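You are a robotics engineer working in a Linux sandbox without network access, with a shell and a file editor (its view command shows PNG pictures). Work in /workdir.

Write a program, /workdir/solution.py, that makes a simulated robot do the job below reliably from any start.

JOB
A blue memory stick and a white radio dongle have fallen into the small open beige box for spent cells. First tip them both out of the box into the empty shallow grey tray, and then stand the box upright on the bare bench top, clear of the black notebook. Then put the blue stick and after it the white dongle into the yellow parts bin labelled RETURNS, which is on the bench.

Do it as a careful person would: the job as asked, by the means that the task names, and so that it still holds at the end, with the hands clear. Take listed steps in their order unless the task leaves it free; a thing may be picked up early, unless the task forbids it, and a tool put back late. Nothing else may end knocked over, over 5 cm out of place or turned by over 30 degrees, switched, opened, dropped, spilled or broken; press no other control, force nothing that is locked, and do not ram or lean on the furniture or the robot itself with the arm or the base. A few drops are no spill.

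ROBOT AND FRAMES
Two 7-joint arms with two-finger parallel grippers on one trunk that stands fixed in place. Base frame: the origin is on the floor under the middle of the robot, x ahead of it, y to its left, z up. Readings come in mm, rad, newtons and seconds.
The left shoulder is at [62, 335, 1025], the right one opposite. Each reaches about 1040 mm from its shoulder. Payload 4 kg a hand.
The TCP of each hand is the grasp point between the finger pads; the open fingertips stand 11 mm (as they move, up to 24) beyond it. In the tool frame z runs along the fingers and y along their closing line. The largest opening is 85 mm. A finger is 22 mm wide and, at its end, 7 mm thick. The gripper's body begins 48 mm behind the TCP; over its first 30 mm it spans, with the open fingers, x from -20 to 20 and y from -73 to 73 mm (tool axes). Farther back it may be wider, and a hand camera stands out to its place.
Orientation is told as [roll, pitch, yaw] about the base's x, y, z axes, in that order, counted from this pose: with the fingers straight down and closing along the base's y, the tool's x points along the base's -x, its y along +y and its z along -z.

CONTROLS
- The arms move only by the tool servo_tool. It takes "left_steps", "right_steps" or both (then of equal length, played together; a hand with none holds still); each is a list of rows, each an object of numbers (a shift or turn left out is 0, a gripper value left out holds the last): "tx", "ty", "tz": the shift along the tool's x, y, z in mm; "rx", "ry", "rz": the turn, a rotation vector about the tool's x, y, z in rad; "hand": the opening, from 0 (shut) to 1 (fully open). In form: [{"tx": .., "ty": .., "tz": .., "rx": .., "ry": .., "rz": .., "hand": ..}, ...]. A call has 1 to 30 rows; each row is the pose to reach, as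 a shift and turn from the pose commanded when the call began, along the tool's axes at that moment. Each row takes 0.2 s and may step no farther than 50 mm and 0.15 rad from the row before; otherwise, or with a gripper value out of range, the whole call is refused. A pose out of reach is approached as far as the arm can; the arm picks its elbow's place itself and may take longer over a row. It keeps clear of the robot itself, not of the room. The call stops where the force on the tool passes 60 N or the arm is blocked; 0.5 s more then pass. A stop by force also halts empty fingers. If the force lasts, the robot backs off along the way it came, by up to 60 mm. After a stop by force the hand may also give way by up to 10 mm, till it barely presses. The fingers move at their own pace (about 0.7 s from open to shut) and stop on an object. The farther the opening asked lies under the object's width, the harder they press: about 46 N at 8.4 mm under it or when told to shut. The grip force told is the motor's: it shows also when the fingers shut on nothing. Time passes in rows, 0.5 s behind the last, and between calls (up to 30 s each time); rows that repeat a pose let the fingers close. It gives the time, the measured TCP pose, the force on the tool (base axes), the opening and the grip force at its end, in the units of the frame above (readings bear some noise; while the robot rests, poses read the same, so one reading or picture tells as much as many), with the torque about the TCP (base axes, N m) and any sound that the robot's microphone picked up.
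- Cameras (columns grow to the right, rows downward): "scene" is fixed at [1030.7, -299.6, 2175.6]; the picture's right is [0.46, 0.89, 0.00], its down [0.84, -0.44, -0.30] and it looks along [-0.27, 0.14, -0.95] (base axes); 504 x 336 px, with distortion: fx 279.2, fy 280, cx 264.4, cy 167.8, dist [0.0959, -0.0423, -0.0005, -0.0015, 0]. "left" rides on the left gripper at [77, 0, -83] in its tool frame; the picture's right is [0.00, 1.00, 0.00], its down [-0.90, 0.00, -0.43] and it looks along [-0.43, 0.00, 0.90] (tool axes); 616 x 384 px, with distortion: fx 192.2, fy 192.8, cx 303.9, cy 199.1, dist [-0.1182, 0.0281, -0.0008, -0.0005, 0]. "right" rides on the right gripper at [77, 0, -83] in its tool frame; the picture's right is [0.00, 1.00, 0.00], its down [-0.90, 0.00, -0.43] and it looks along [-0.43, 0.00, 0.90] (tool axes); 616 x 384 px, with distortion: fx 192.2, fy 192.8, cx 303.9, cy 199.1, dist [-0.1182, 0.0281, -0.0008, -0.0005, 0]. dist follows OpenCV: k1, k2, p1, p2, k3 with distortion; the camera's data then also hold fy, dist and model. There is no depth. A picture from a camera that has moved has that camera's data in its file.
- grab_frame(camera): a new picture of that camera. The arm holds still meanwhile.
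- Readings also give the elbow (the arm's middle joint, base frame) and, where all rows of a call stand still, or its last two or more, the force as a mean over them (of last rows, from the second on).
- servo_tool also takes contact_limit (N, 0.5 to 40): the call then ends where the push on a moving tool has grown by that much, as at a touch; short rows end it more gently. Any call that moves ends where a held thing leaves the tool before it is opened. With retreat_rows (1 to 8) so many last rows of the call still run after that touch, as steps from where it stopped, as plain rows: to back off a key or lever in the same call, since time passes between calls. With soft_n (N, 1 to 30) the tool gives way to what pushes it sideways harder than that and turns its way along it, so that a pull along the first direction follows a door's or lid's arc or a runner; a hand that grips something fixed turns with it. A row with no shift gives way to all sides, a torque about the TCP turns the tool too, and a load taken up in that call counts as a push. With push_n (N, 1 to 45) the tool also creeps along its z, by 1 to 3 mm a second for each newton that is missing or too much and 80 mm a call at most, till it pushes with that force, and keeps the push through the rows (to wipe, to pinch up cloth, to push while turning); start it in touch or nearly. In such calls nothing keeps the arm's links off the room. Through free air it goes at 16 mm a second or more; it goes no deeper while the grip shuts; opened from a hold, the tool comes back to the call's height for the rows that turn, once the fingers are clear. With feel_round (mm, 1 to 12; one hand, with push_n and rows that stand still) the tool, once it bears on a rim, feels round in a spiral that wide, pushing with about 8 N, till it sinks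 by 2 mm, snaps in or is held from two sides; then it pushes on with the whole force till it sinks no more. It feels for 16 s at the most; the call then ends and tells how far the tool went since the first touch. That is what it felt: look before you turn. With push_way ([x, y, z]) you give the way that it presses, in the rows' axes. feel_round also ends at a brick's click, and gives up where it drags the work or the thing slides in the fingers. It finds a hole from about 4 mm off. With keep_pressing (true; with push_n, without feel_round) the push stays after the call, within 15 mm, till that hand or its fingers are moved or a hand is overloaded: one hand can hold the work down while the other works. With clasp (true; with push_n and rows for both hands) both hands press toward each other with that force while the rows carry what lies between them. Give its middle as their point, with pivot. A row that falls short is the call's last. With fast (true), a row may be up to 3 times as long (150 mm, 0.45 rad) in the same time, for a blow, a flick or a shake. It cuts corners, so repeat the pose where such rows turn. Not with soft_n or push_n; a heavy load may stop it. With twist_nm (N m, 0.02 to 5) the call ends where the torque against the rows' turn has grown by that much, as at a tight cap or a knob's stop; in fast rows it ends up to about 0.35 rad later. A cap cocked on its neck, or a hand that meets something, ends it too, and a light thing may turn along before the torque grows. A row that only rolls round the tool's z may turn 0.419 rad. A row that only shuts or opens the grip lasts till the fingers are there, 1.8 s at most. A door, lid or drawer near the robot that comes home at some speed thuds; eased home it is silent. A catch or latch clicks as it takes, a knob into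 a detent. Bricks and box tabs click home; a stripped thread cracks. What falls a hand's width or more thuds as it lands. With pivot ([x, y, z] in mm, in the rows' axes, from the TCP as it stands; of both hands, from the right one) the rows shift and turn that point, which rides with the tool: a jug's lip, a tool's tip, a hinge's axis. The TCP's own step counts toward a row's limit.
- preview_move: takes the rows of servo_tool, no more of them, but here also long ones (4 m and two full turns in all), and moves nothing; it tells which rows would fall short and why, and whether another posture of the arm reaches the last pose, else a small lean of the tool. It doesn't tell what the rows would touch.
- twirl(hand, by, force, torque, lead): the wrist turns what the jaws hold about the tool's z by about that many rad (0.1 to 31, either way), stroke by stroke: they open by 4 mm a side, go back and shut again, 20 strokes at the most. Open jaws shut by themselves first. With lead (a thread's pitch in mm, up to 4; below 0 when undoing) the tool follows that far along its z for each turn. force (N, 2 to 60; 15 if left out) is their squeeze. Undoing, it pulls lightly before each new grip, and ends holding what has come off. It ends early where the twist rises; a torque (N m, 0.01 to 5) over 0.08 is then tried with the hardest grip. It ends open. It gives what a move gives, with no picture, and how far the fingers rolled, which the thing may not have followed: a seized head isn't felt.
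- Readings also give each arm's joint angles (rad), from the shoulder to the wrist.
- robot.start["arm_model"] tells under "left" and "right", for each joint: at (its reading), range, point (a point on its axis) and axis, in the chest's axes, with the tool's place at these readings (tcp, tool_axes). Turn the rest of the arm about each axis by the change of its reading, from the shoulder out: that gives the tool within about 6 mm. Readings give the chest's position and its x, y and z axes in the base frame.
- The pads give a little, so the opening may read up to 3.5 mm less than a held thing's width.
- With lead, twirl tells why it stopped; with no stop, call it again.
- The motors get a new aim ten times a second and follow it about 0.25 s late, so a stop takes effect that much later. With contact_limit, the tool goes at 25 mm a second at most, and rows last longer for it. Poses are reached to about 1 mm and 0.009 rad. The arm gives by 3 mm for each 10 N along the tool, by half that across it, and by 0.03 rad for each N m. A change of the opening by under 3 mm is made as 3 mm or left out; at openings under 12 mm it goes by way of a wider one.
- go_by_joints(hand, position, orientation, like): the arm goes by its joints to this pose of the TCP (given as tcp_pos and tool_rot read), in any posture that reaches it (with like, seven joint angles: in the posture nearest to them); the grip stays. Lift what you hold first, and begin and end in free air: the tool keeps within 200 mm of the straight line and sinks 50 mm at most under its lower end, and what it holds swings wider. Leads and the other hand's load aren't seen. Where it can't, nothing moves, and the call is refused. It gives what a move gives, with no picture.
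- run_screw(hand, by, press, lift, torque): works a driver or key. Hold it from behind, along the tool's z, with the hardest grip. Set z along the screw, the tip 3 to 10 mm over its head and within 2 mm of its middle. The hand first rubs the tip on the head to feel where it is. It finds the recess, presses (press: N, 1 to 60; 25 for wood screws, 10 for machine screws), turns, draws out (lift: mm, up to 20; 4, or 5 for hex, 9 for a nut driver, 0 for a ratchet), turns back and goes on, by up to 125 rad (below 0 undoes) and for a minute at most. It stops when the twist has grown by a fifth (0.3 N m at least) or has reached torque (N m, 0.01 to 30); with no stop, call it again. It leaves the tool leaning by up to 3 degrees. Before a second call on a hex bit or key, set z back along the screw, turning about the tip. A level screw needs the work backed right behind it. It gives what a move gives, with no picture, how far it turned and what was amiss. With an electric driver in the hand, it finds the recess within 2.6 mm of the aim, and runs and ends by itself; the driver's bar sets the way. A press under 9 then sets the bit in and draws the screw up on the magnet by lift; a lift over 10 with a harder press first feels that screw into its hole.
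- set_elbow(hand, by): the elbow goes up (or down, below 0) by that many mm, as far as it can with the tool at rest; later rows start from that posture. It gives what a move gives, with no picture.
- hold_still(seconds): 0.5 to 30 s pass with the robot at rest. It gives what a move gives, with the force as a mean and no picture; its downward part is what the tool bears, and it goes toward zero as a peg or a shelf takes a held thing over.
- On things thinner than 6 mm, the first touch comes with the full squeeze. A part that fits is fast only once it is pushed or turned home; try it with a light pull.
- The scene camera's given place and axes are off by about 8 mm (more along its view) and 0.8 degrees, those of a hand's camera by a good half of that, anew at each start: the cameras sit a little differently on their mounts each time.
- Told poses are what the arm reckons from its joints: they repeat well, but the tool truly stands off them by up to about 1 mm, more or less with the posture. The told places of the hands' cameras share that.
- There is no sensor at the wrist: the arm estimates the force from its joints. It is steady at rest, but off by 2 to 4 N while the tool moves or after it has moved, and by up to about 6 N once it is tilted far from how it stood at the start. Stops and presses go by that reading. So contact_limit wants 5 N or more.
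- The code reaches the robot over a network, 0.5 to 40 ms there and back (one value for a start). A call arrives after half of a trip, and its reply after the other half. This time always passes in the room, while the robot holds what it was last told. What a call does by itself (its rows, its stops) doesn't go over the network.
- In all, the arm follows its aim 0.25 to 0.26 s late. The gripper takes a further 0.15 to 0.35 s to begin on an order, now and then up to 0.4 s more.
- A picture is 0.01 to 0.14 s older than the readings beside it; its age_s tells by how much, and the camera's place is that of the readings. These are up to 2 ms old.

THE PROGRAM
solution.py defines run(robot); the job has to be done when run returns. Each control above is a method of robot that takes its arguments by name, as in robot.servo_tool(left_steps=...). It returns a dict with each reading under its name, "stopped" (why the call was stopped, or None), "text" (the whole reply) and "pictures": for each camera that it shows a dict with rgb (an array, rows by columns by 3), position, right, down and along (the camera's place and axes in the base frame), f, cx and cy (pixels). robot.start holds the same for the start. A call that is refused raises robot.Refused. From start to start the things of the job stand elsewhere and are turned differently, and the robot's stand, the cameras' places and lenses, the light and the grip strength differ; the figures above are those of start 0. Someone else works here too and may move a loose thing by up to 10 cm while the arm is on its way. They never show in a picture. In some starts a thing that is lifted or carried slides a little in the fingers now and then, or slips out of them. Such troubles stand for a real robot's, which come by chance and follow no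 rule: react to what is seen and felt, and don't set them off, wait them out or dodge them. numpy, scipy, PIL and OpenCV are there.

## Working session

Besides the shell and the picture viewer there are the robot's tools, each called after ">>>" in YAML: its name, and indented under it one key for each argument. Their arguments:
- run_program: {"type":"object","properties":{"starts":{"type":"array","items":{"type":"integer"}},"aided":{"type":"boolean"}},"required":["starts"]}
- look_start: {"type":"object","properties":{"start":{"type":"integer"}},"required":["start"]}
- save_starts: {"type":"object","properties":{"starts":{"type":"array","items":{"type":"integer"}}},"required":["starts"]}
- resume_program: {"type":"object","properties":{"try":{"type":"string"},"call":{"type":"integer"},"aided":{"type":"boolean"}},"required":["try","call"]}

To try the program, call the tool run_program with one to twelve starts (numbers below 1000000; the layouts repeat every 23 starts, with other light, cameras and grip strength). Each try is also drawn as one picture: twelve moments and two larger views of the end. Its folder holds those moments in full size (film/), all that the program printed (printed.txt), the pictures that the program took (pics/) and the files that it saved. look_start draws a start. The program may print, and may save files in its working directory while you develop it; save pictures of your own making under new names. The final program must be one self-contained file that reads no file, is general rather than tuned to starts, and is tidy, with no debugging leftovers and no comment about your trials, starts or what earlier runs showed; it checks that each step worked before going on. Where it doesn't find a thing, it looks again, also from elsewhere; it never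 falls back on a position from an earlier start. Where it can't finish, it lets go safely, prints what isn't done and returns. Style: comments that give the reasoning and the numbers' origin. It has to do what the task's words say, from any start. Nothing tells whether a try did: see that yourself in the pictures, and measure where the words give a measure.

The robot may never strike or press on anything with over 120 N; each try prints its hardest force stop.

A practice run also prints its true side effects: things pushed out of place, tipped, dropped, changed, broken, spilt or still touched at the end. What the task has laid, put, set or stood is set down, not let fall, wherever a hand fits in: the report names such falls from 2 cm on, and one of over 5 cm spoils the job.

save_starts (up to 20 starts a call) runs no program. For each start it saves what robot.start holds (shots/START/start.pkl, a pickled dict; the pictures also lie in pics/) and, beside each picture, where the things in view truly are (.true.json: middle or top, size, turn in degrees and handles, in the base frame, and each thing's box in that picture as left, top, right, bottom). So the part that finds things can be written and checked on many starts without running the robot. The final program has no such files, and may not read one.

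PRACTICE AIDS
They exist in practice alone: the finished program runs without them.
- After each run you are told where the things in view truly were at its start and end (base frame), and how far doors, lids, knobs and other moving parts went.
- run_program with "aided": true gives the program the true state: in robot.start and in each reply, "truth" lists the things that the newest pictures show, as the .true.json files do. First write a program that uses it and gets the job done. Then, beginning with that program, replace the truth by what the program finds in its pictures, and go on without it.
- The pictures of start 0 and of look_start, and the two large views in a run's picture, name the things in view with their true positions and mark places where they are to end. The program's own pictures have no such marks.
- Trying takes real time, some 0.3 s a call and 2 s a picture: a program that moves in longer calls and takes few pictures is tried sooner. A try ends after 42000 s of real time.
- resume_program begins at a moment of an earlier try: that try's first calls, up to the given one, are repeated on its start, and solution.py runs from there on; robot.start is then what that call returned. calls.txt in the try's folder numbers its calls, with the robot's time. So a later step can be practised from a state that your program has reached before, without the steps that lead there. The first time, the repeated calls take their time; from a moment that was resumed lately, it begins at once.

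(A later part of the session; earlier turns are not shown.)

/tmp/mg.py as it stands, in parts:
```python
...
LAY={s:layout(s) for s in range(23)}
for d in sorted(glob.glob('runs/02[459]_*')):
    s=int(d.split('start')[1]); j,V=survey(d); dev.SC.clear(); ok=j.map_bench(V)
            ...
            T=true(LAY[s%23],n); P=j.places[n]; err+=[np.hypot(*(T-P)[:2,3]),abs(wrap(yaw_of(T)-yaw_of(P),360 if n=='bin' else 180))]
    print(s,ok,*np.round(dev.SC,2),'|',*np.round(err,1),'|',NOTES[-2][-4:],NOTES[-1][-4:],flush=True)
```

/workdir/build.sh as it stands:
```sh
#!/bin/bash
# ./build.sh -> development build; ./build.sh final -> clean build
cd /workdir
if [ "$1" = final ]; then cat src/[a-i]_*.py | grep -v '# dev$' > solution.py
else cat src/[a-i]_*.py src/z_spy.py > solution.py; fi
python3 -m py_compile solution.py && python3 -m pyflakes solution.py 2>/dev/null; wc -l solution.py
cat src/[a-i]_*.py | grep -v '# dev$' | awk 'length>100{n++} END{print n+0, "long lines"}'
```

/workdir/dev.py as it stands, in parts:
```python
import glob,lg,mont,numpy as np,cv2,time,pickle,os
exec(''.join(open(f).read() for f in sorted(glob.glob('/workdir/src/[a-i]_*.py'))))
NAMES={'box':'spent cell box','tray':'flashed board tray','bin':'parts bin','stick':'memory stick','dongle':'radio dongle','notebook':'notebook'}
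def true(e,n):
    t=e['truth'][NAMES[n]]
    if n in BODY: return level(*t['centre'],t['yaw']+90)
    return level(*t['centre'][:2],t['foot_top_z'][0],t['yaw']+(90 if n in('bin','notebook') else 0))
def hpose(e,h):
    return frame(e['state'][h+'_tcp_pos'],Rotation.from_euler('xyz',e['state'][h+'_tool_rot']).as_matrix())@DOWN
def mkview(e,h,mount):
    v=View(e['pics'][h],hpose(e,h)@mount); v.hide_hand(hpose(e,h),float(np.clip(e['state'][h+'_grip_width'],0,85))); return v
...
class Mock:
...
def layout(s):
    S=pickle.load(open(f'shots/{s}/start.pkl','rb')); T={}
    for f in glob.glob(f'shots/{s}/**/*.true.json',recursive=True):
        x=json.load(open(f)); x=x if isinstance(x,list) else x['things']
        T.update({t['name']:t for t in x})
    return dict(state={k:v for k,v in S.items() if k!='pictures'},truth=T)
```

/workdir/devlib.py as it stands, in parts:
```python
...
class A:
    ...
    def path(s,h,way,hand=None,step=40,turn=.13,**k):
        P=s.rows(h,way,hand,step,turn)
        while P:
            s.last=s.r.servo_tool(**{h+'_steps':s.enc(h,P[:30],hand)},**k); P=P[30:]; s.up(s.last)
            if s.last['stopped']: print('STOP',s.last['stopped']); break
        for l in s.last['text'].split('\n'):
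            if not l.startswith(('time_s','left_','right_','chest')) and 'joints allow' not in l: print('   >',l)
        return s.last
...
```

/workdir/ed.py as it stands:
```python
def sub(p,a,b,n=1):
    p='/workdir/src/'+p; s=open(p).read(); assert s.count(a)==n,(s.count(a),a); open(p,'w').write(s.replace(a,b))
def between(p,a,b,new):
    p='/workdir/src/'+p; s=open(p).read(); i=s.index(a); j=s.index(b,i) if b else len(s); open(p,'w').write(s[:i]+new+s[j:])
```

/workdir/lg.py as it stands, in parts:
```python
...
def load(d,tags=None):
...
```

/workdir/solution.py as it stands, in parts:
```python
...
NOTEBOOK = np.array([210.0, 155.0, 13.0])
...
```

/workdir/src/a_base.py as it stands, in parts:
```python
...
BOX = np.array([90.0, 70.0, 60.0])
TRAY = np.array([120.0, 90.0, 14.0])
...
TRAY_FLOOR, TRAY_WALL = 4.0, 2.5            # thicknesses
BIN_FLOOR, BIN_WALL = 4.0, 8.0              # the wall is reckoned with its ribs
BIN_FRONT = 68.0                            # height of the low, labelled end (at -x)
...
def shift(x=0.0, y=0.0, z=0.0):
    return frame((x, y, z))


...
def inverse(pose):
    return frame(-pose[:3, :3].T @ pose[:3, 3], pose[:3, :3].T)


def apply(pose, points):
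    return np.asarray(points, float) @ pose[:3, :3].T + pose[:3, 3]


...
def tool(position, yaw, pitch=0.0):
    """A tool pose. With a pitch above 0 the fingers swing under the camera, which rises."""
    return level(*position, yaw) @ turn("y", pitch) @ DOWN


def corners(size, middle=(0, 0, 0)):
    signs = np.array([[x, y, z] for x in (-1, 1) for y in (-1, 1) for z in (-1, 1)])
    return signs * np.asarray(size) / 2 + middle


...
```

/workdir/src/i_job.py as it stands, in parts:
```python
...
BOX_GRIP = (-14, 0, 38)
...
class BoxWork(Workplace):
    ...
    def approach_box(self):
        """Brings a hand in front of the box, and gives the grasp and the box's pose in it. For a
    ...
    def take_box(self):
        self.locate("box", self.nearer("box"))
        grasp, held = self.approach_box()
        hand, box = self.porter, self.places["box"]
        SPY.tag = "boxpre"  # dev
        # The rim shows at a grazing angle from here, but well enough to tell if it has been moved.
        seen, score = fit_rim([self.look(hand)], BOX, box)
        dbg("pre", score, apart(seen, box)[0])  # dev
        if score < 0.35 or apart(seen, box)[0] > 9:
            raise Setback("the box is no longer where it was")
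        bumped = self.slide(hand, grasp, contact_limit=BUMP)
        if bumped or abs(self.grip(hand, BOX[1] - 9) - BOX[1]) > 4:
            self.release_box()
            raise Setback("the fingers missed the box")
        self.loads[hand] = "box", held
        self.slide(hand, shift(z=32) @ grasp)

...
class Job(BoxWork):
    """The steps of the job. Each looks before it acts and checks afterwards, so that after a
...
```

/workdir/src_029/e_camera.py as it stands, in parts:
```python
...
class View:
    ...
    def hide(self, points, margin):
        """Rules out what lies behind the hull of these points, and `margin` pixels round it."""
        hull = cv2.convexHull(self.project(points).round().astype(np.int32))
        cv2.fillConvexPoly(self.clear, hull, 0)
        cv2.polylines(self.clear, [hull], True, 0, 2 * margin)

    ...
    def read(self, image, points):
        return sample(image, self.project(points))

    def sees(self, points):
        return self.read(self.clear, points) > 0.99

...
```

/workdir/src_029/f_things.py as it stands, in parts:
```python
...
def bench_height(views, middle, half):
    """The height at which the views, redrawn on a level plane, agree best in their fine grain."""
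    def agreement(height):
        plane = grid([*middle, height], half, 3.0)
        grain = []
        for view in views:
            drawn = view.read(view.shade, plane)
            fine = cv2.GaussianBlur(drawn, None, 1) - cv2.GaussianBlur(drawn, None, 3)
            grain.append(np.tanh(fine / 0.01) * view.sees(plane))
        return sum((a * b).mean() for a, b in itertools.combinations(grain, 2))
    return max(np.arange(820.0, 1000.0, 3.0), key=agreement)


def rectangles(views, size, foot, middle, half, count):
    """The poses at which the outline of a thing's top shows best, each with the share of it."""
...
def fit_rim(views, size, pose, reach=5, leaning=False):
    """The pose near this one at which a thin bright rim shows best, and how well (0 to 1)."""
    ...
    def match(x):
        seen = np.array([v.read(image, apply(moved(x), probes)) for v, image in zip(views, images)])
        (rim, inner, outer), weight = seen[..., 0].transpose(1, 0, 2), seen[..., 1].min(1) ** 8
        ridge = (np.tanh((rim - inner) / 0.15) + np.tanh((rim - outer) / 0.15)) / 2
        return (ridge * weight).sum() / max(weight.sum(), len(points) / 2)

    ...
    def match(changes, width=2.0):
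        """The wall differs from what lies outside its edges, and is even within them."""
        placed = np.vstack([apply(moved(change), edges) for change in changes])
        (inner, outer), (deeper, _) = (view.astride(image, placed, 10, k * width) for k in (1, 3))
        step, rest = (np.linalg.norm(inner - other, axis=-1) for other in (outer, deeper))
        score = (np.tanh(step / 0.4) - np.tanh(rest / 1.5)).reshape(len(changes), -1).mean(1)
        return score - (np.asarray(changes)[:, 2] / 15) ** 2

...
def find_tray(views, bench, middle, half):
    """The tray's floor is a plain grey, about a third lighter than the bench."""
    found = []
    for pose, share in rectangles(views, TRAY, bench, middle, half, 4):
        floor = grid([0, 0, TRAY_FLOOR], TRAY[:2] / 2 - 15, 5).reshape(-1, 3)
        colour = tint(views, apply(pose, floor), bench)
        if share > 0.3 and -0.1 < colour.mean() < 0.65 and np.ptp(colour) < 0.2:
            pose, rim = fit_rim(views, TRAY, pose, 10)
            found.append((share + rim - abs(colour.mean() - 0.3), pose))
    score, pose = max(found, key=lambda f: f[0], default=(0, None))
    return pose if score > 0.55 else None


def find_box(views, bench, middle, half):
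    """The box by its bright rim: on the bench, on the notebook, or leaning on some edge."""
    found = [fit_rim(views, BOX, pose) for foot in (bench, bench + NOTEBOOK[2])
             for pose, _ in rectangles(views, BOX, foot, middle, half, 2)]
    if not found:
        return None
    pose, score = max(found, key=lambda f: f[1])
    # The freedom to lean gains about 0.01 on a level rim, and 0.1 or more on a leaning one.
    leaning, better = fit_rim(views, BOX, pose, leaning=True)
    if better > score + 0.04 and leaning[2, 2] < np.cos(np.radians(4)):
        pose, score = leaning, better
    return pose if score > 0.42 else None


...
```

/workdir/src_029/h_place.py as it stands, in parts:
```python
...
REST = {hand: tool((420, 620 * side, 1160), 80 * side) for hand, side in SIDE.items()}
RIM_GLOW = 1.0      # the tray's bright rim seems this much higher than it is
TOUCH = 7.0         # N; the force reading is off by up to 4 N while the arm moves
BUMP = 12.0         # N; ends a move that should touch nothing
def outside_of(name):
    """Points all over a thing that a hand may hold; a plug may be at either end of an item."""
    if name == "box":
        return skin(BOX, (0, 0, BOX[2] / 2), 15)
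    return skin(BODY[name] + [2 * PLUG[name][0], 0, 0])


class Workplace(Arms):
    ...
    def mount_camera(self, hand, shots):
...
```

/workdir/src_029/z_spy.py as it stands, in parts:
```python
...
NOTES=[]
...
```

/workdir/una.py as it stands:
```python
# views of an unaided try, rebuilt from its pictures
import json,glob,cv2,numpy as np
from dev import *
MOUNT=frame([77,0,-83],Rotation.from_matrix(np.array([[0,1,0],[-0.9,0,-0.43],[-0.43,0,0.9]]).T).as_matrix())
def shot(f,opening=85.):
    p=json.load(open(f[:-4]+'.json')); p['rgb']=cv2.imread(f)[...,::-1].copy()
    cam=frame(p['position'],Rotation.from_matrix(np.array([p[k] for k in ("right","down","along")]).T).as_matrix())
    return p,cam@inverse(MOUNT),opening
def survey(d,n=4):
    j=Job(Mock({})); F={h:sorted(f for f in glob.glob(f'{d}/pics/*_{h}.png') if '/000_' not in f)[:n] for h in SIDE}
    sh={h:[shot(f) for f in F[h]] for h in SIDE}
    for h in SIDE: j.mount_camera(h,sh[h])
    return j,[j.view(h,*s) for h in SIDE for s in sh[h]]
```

```bash
cd /workdir && cat > /tmp/mg2.py <<'EOF'
import sys,os
sys.path.insert(0,'/workdir'); os.chdir('/workdir')
from una import *
import dev,re
src=open('src/f_things.py').read()
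src=re.sub(r'    return pose if score > ([0-9.]+) else None',r'    SC.append((score,pose)); return pose if score > \1 else None',src)
dev.SC=[]; exec(src,dev.__dict__)
for d in sorted(sum((glob.glob(g) for g in sys.argv[1:]),[])):
    s=int(d.split('start')[1]); j,V=survey(d); dev.SC.clear(); e=layout(s%23)
    middle,half=np.array([520.0,0.0]),np.array([220.0,600.0])
    b=dev.bench_height(V,middle,half-[50,200]); t=dev.find_tray(V,b,middle,half); b2=t[2,3]-1
    dev.find_box(V,b2,middle,half); sc,p=dev.SC[-1]; T=true(e,'box')
    W=copy.deepcopy(V)
    for v in W:
        if v.sees(apply(T,corners(BOX,(0,0,30)))).any(): v.hide(apply(T,corners(BOX+10,(0,0,30))),3)
    dev.find_box(W,b2,middle,half)
    print(s,'bench',b,round(b2,1),'tray',(t-true(e,'tray'))[:3,3].round(),'box %.2f'%sc,(p-T)[:3,3].round(),'false %.2f'%dev.SC[-1][0],flush=True)
EOF
export OMP_NUM_THREADS=1; (timeout 570 python3 /tmp/mg2.py 'runs/025_*' 'runs/024_start8*' > /tmp/o0.txt 2>&1 &) ; timeout 570 python3 /tmp/mg2.py 'runs/029_*' 'runs/024_start9*' > /tmp/o1.txt 2>&1; sleep 5; cat /tmp/o0.txt /tmp/o1.txt
```

```text
85 bench 913.0 908.8 tray [-0.  2. -0.] box 0.61 [-1.  0. -1.] false 0.20
86 bench 910.0 910.1 tray [-0.  0.  1.] box 0.66 [-1.  1. -2.] false 0.22
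87 bench 907.0 908.6 tray [-2.  1. -0.] box 0.45 [-2.  2. -3.] false 0.20
88 bench 913.0 910.9 tray [0. 0. 2.] box 0.66 [-1. -1. -0.] false 0.20
89 bench 910.0 909.3 tray [1. 1. 0.] box 0.70 [ 0.  1. -2.] false 0.17
100 bench 913.0 911.6 tray [1. 0. 3.] box 0.83 [-0. -1. -0.] false 0.23
101 bench 910.0 908.7 tray [-1. -1. -0.] box 0.59 [-1.  1. -3.] false 0.19
102 bench 910.0 909.1 tray [-0.  1.  0.] box 0.72 [-0.  1. -2.] false 0.21
103 bench 913.0 913.7 tray [-1. -1.  5.] box 0.57 [-1. -2.  2.] false 0.17
104 bench 910.0 914.9 tray [-2.  4.  6.] box 0.71 [-2. -1.  0.] false 0.29
105 bench 910.0 910.5 tray [-0.  1.  1.] box 0.59 [-0.  2. -2.] false 0.19
106 bench 913.0 912.3 tray [ 1. -2.  3.] box 0.76 [-1. -2.  1.] false 0.17
107 bench 907.0 898.5 tray [ -9.  -6. -11.] box 0.33 [ 0. -1. -6.] false 0.14
108 bench 913.0 911.6 tray [-1.  1.  3.] box 0.65 [-1. -1. -1.] false 0.22
97 bench 907.0 908.0 tray [-0.  0. -1.] box 0.54 [-0.  2. -3.] false 0.18
98 bench 913.0 912.8 tray [-0. -0.  4.] box 0.81 [ 1. -3.  1.] false 0.22
99 bench 910.0 910.8 tray [-1.  1.  2.] box 0.84 [-1. -0. -1.] false 0.18
90 bench 913.0 911.2 tray [-0. -0.  2.] box 0.85 [-0. -1. -0.] false 0.25
91 bench 907.0 910.6 tray [0. 1. 2.] box 0.59 [ 1.  1. -2.] false 0.17
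92 bench 910.0 910.9 tray [1. 0. 2.] box 0.67 [-1. -1. -0.] false 0.15
93 bench 907.0 908.9 tray [-1.  1. -0.] box 0.79 [-1.  2. -3.] false 0.19
94 bench 913.0 912.8 tray [-2.  0.  4.] box 0.71 [-1. -1.  0.] false 0.20
95 bench 913.0 910.7 tray [-1.  1.  2.] box 0.72 [-1. -0.  1.] false 0.23
96 bench 910.0 911.2 tray [ 1. -1.  2.] box 0.71 [ 1. -1. -0.] false 0.20
109 bench 907.0 901.0 tray [-0. -9. -8.] box 0.84 [-1.  2. -3.] false 0.21
110 bench 910.0 910.6 tray [-1.  1.  2.] box 0.52 [ 0.  0. -1.] false 0.24
111 bench 910.0 911.6 tray [1. 1. 3.] box 0.62 [ 0.  1. -2.] false 0.17
112 bench 907.0 908.5 tray [-1.  0. -0.] box 0.70 [-1.  1. -3.] false 0.18
113 bench 910.0 909.3 tray [-16.  -4.   0.] box 0.63 [ 0.  2. -2.] false 0.15
114 bench 910.0 911.7 tray [2. 1. 3.] box 0.58 [ 1. -1. -1.] false 0.18
115 bench 907.0 906.3 tray [ 0.  0. -3.] box 0.56 [-1.  1. -5.] false 0.19
116 bench 913.0 911.7 tray [-1. -0.  3.] box 0.79 [-2. -2.  1.] false 0.19
117 bench 910.0 910.3 tray [-0.  0.  1.] box 0.61 [-1.  1. -2.] false 0.23
118 bench 913.0 912.0 tray [-0. -0.  3.] box 0.60 [ 1. -2.  2.] false 0.20
119 bench 913.0 911.8 tray [ 0. -1.  3.] box 0.81 [ 0. -2.  1.] false 0.18
120 bench 907.0 905.5 tray [ 1.  2. -3.] box 0.43 [-1.  1. -3.] false 0.18
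```

```bash
cd /workdir && grep -n "self.bench *=\|self.bench, self\|, self.bench =" src/*.py; python3 - <<'EOF'
import glob,re,pickle,numpy as np,collections
E=collections.defaultdict(list)
for d in sorted(glob.glob('runs/01[5-9]_*')+glob.glob('runs/02[0-4]_*')+glob.glob('runs/030_*')):
    try: L=pickle.load(open(d+'/log.pkl','rb'))
    except: continue
    tags={e['n']:e['tag'] for e in L}
    for l in open(d+'/notes.txt'):
        m=re.match(r'\[(\d+)\] see (tray|box|bin) \[(.*)\] (\S+)',l)
        if m: E[m[2],tags.get(int(m[1]))].append([*eval(m[3]),float(m[4])])
for k,v in E.items():
    v=np.array(v); print(k,len(v),'xy p50/p95/max',np.percentile(np.hypot(v[:,0],v[:,1]),[50,95,100]).round(1),'z',np.percentile(v[:,2],[0,5,50,95,100]).round(1),'yaw',np.abs(v[:,3]).max())
EOF
```

```text
src/h_place.py:28:        self.bench = 900.0      # height of the bench top; a usual one until it is measured
src/h_place.py:229:        self.bench, self.places = bench_height(views, middle, half - [50, 200]), {}
src/h_place.py:238:                self.bench = pose[2, 3] - RIM_GLOW
src/h_place.py:241:        self.bare = bare_bench(views, self.bench, self.places["notebook"])
src/i_job.py:254:                self.places["tray"], self.bench = tray, tray[2, 3] - RIM_GLOW
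('tray', 'survey') 73 xy p50/p95/max [1.  2.2 2.9] z [-0.7  0.3  1.6  3.8  5.9] yaw 1.19
('bin', 'survey') 73 xy p50/p95/max [0.9 2.8 4.4] z [-1.7 -0.7  0.6  2.8  4.9] yaw 1.37
('box', 'survey') 73 xy p50/p95/max [0.7 1.6 2.1] z [-2.6 -1.6 -0.6  0.6  1.2] yaw 0.5
('box', 'box') 158 xy p50/p95/max [0.8 2.6 6.3] z [-1.7 -1.  -0.1  1.5  6.3] yaw 1.76
('tray', 'tray') 74 xy p50/p95/max [1.3 3.4 7. ] z [-9.5  0.8  2.   3.4 13.2] yaw 1.94
('tray', 'items') 235 xy p50/p95/max [ 0.6  1.7 10.8] z [-0.4  0.3  0.9  2.2  3.5] yaw 0.75
('bin', 'bin') 154 xy p50/p95/max [1.  2.1 3. ] z [-1.  -0.7 -0.   1.3  2.5] yaw 0.96
```

```bash
cd /workdir && cat > /tmp/tr.py <<'EOF'
import sys,os
sys.path.insert(0,'/workdir'); os.chdir('/workdir')
from una import *
import dev
def one(V,T,b,lab,half=30):
    R=rectangles(V,TRAY,b,T[:2,3],np.array([half,half]),4)
    p,share=R[0]; q,rim=fit_rim(V,TRAY,p,10); r,rim2=fit_rim(V,TRAY,p,2.5)
    print(lab,'rect %.1f (%.2f)'%(np.hypot(*(p-T)[:2,3]),share),'rim %.1f z %.1f (%.2f)'%(np.hypot(*(q-T)[:2,3]),(q-T)[2,3],rim),'near %.1f z %.1f (%.2f)'%(np.hypot(*(r-T)[:2,3]),(r-T)[2,3],rim2),flush=True)
if sys.argv[1]=='s':
    for s,r,b in ((107,25,907),(109,29,907),(113,29,910),(104,25,910),(103,25,913),(115,29,907),(120,29,907),(110,29,910)):
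        j,V=survey(f'runs/0{r}_start{s}'); one(V,true(layout(s%23),'tray'),b,s)
else:
    import re
    for d in sorted(glob.glob('runs/01[5-9]_*')+glob.glob('runs/02[0-4]_*')):
        bad=[]
        for l in open(d+'/notes.txt'):
            m=re.match(r'\[(\d+)\] see tray \[(.*)\] (\S+)',l)
            if m and (np.hypot(*eval(m[2])[:2])>3.2 or abs(eval(m[2])[2]-1)>4): bad.append((int(m[1]),m[2]))
        if not bad: continue
        L=lg.load(d); j=Job(Mock(L[0]['state']))
        for n,txt in bad:
            e=[e for e in L if e['n']==n][0]
            if e['tag']=='survey': continue
            h=list(e['pics'])[0]; g=[x for x in L if x['name']=='grab_frame' and x['tag']==e['tag'] and n-7<x['n']<=n and h in x['pics']][-(2 if e['tag']=='tray' else 4):]
            j.mount_camera(h,[(x['pics'][h],hpose(x,h),85.) for x in L if x['tag']=='survey' and h in x['pics']][:4])
            V=[mkview(x,h,j.mounts[h]) for x in g]
            if e['state'][h+'_grip_width']<75:
                for v,x in zip(V,g): v.hide(apply(hpose(x,h)@inverse(tool(BOX_GRIP,0,-48)),outside_of('box')),6)
            one(V,true(e,'tray'),910,f"{d[5:]} {n} {e['tag']} [{txt}]")
EOF
export OMP_NUM_THREADS=1; (timeout 570 python3 /tmp/tr.py s > /tmp/o0.txt 2>&1 &) ; timeout 570 python3 /tmp/tr.py c > /tmp/o1.txt 2>&1; sleep 25; cat /tmp/o0.txt /tmp/o1.txt
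```

```text
107 rect 4.0 (0.69) rim 10.7 z -10.6 (0.10) near 2.2 z 1.3 (0.07)
109 rect 2.0 (0.63) rim 9.4 z -8.0 (0.17) near 0.3 z -0.7 (0.22)
113 rect 5.7 (0.62) rim 16.3 z 0.4 (0.15) near 10.5 z 0.2 (0.16)
104 rect 0.0 (0.69) rim 4.9 z 5.9 (0.16) near 0.7 z 2.6 (0.15)
103 rect 2.0 (0.64) rim 1.5 z 4.6 (0.25) near 1.5 z 4.6 (0.25)
115 rect 2.8 (0.70) rim 0.1 z -2.6 (0.27) near 0.1 z -2.6 (0.27)
120 rect 2.0 (0.65) rim 1.7 z -3.5 (0.23) near 1.7 z -3.5 (0.23)
110 rect 2.0 (0.68) rim 1.6 z 1.6 (0.21) near 1.6 z 1.6 (0.21)
016_start51 51 tray [-1.58, -0.05, 13.24] rect 0.0 (0.42) rim 1.6 z 1.4 (0.56) near 1.6 z 1.4 (0.56)
019_start52 49 tray [-3.45, -1.21, 1.49] rect 4.5 (0.49) rim 3.6 z 1.5 (0.59) near 3.6 z 1.5 (0.59)
019_start54 49 tray [-5.34, -0.13, -9.14] rect 2.0 (0.41) rim 1.4 z 3.0 (0.31) near 1.4 z 3.0 (0.31)
020_start65 49 tray [5.42, 2.18, 1.16] rect 5.7 (0.38) rim 7.8 z 1.2 (0.42) near 11.4 z 3.5 (0.09)
020_start67 107 items [-9.41, -2.59, 0.27] rect 7.2 (0.69) rim 0.2 z 0.9 (0.80) near 9.7 z 0.3 (0.39)
020_start67 142 items [-10.44, -2.87, 0.43] rect 8.9 (0.68) rim 0.1 z 0.9 (0.79) near 10.9 z 0.5 (0.36)
020_start73 107 items [-8.5, 0.9, 0.63] rect 6.0 (0.68) rim 0.5 z 1.1 (0.83) near 8.6 z 0.7 (0.34)
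021_start76 49 tray [-6.98, -0.35, -9.49] rect 0.0 (0.49) rim 7.4 z -10.6 (0.29) near 2.2 z 4.8 (0.33)
024_start85 161 items [4.52, -5.64, -0.17] rect 0.0 (0.74) rim 1.2 z 0.5 (0.75) near 1.2 z 0.5 (0.75)
024_start87 57 tray [-3.24, 0.49, 5.3] rect 4.0 (0.52) rim 3.1 z 5.3 (0.42) near 7.5 z 6.9 (0.24)
```

```bash
cd /workdir && python3 - <<'EOF'
from ed import *
sub('f_things.py','''            pose, rim = fit_rim(views, TRAY, pose, 10)
''','''            fitted, rim = fit_rim(views, TRAY, pose, 10)
            # From afar the rim may be too faint to tell more than the outline does.
            pose = fitted if rim > 0.3 else shift(z=RIM_GLOW) @ pose
''')
sub('f_things.py','''    return max(np.arange(820.0, 1000.0, 3.0), key=agreement)
''','''    rough = max(np.arange(820.0, 1000.0, 3.0), key=agreement)
    return max(rough + np.arange(-2, 3), key=agreement)
''')
sub('f_things.py','''    return pose if score > 0.42 else None
''','''    return pose if score > 0.35 else None       # about 0.65 on the box, 0.2 on other things
''')
sub('h_place.py','''RIM_GLOW = 1.0      # the tray's bright rim seems this much higher than it is
''','')
sub('a_base.py','''BIN_FLOOR, BIN_WALL =''','''RIM_GLOW = 1.0                              # the tray's bright rim seems so much higher than it is
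BIN_FLOOR, BIN_WALL =''')
s=open('/tmp/mg.py').read()
s=s.replace("sorted(glob.glob('runs/02[459]_*'))","sorted(sum((glob.glob(g) for g in sys.argv[1:]),[]))").replace("from una import *","import sys,os\nsys.path.insert(0,'/workdir'); os.chdir('/workdir')\nfrom una import *").replace("'|',NOTES[-2][-4:],NOTES[-1][-4:]","'|',round(j.bench,1)")
open('/tmp/mg.py','w').write(s)
EOF
export OMP_NUM_THREADS=1; (timeout 570 python3 /tmp/mg.py 'runs/025_*' 'runs/024_start8*' > /tmp/o0.txt 2>&1 &) ; timeout 570 python3 /tmp/mg.py 'runs/029_*' 'runs/024_start9*' > /tmp/o1.txt 2>&1; sleep 5; cat /tmp/o0.txt /tmp/o1.txt
```

```text
85 True 0.84 0.99 0.61 0.93 | 1.4 0.5 1.9 0.6 0.7 0.2 2.6 0.2 | 912.0
86 True 0.83 1.0 0.66 0.96 | 2.0 2.1 0.9 0.6 1.4 0.4 1.4 0.2 | 910.0
87 True 0.84 0.99 0.45 0.81 | 3.6 2.8 1.8 0.5 2.5 0.2 3.9 1.2 | 909.0
88 True 0.7 0.98 0.66 1.0 | 3.0 0.2 3.9 1.3 1.0 0.2 1.0 0.0 | 913.0
89 True 0.88 1.0 0.7 1.0 | 1.0 0.5 0.9 0.2 1.4 0.4 1.4 0.0 | 910.0
100 True 0.92 0.95 0.83 0.99 | 0.6 0.1 0.4 0.2 1.1 0.1 1.1 0.0 | 911.6
101 True 0.82 1.0 0.59 0.93 | 2.0 0.5 3.6 0.2 0.8 0.0 3.7 0.0 | 909.0
102 True 0.91 1.0 0.72 0.93 | 1.4 0.3 1.2 0.5 0.9 0.1 0.9 0.0 | 909.0
103 True 0.85 0.98 0.57 0.99 | 1.0 1.0 2.2 0.2 2.5 0.4 2.5 0.0 | 913.0
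104 True 0.78 0.99 0.71 1.1 | 0.0 1.8 3.1 0.2 1.9 0.1 1.9 0.0 | 911.0
105 True 0.85 1.0 0.59 1.04 | 1.0 1.7 1.9 0.8 2.0 0.5 0.2 0.2 | 909.0
106 True 0.89 0.94 0.76 1.04 | 2.0 1.2 1.8 0.3 2.6 0.1 2.6 0.0 | 913.0
107 True 0.78 0.99 0.37 0.71 | 2.2 1.6 3.6 0.6 0.6 0.1 9.6 1.2 | 907.0
108 True 0.85 0.98 0.65 0.98 | 1.4 0.5 2.7 0.4 0.9 0.2 2.9 0.0 | 913.0
97 True 0.99 1.0 0.54 0.87 | 0.5 0.4 2.3 1.3 1.6 0.2 4.4 1.2 | 908.0
98 True 0.95 0.97 0.81 1.05 | 0.3 0.5 2.6 0.9 2.8 0.0 2.8 0.0 | 912.8
99 True 0.92 1.0 0.84 0.86 | 1.0 0.4 1.6 0.2 0.6 0.3 0.6 0.0 | 911.0
90 True 1.0 1.0 0.85 1.05 | 0.2 0.4 1.4 0.0 1.1 0.3 1.1 0.0 | 911.2
91 True 0.84 1.0 0.59 0.92 | 3.2 0.1 0.8 0.6 1.2 0.5 3.0 0.0 | 908.0
92 True 0.85 0.95 0.67 1.23 | 2.2 1.2 1.3 0.5 1.0 0.3 8.6 0.0 | 911.0
93 True 0.97 0.97 0.79 1.09 | 1.0 2.4 1.6 0.2 2.1 0.1 2.1 0.0 | 908.0
94 True 0.98 0.99 0.71 1.11 | 0.0 0.4 2.2 0.6 1.6 0.1 1.6 0.0 | 912.0
95 True 0.84 0.99 0.72 1.01 | 1.3 0.6 0.8 0.1 0.6 0.1 0.6 0.0 | 910.7
96 True 0.88 0.99 0.71 1.0 | 3.6 0.8 0.4 0.2 1.5 0.5 1.5 0.0 | 911.0
109 True 0.78 1.0 0.84 1.01 | 2.8 0.0 2.9 1.0 1.6 0.0 2.6 0.0 | 908.0
110 True 0.89 1.0 0.53 0.9 | 2.2 0.7 0.3 0.1 0.4 0.1 1.9 0.0 | 910.0
111 True 0.71 0.99 0.62 0.94 | 1.0 0.2 0.1 0.3 0.8 0.2 6.3 0.0 | 910.0
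112 True 0.96 1.0 0.7 1.12 | 1.2 0.2 2.5 0.1 1.8 0.2 2.7 0.0 | 908.5
113 True 0.89 1.0 0.63 0.92 | 4.1 0.8 2.2 0.3 1.7 0.6 2.7 0.0 | 909.0
114 True 0.82 0.99 0.58 0.9 | 1.4 0.1 1.2 0.3 1.3 0.1 2.9 0.0 | 911.0
115 True 0.91 0.93 0.56 1.18 | 4.1 0.9 3.7 0.3 1.4 0.2 5.2 0.0 | 907.0
116 True 1.03 0.96 0.79 1.14 | 1.0 0.7 2.2 0.5 2.4 0.0 2.4 0.0 | 911.8
117 True 0.99 0.99 0.61 0.8 | 0.2 0.4 0.4 0.5 1.1 0.2 8.1 0.0 | 910.3
118 True 0.78 0.98 0.6 0.91 | 2.2 1.2 1.5 0.1 2.3 0.0 2.3 0.0 | 913.0
119 True 0.97 0.98 0.81 1.0 | 1.5 0.0 0.2 0.2 2.5 0.2 3.3 0.0 | 911.8
120 True 0.91 1.0 0.43 0.96 | 4.1 1.4 2.0 0.8 1.7 0.1 1.0 0.0 | 906.0
```

```bash
cd /workdir && python3 - <<'EOF'
from ed import *
sub('i_job.py','''        grasp, held = self.approach_box()
        hand, box = self.porter, self.places["box"]
''','''        box = self.places["box"]
        # Where the box stands level on the notebook, this close look refines the bench's height.
        if box[2, 2] > 0.999 and abs(box[2, 3] - NOTEBOOK[2] - self.bench) < 5:
            self.bench = box[2, 3] - NOTEBOOK[2]
        grasp, held = self.approach_box()
        hand = self.porter
''')
EOF
./build.sh final && cp solution.py final_033.py && grep -n -i "dbg\|SPY\|_tb\|truth\|check(\|open(\|pickle\|start [0-9]\|trial" solution.py
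```

```text
1756 solution.py
0 long lines
```

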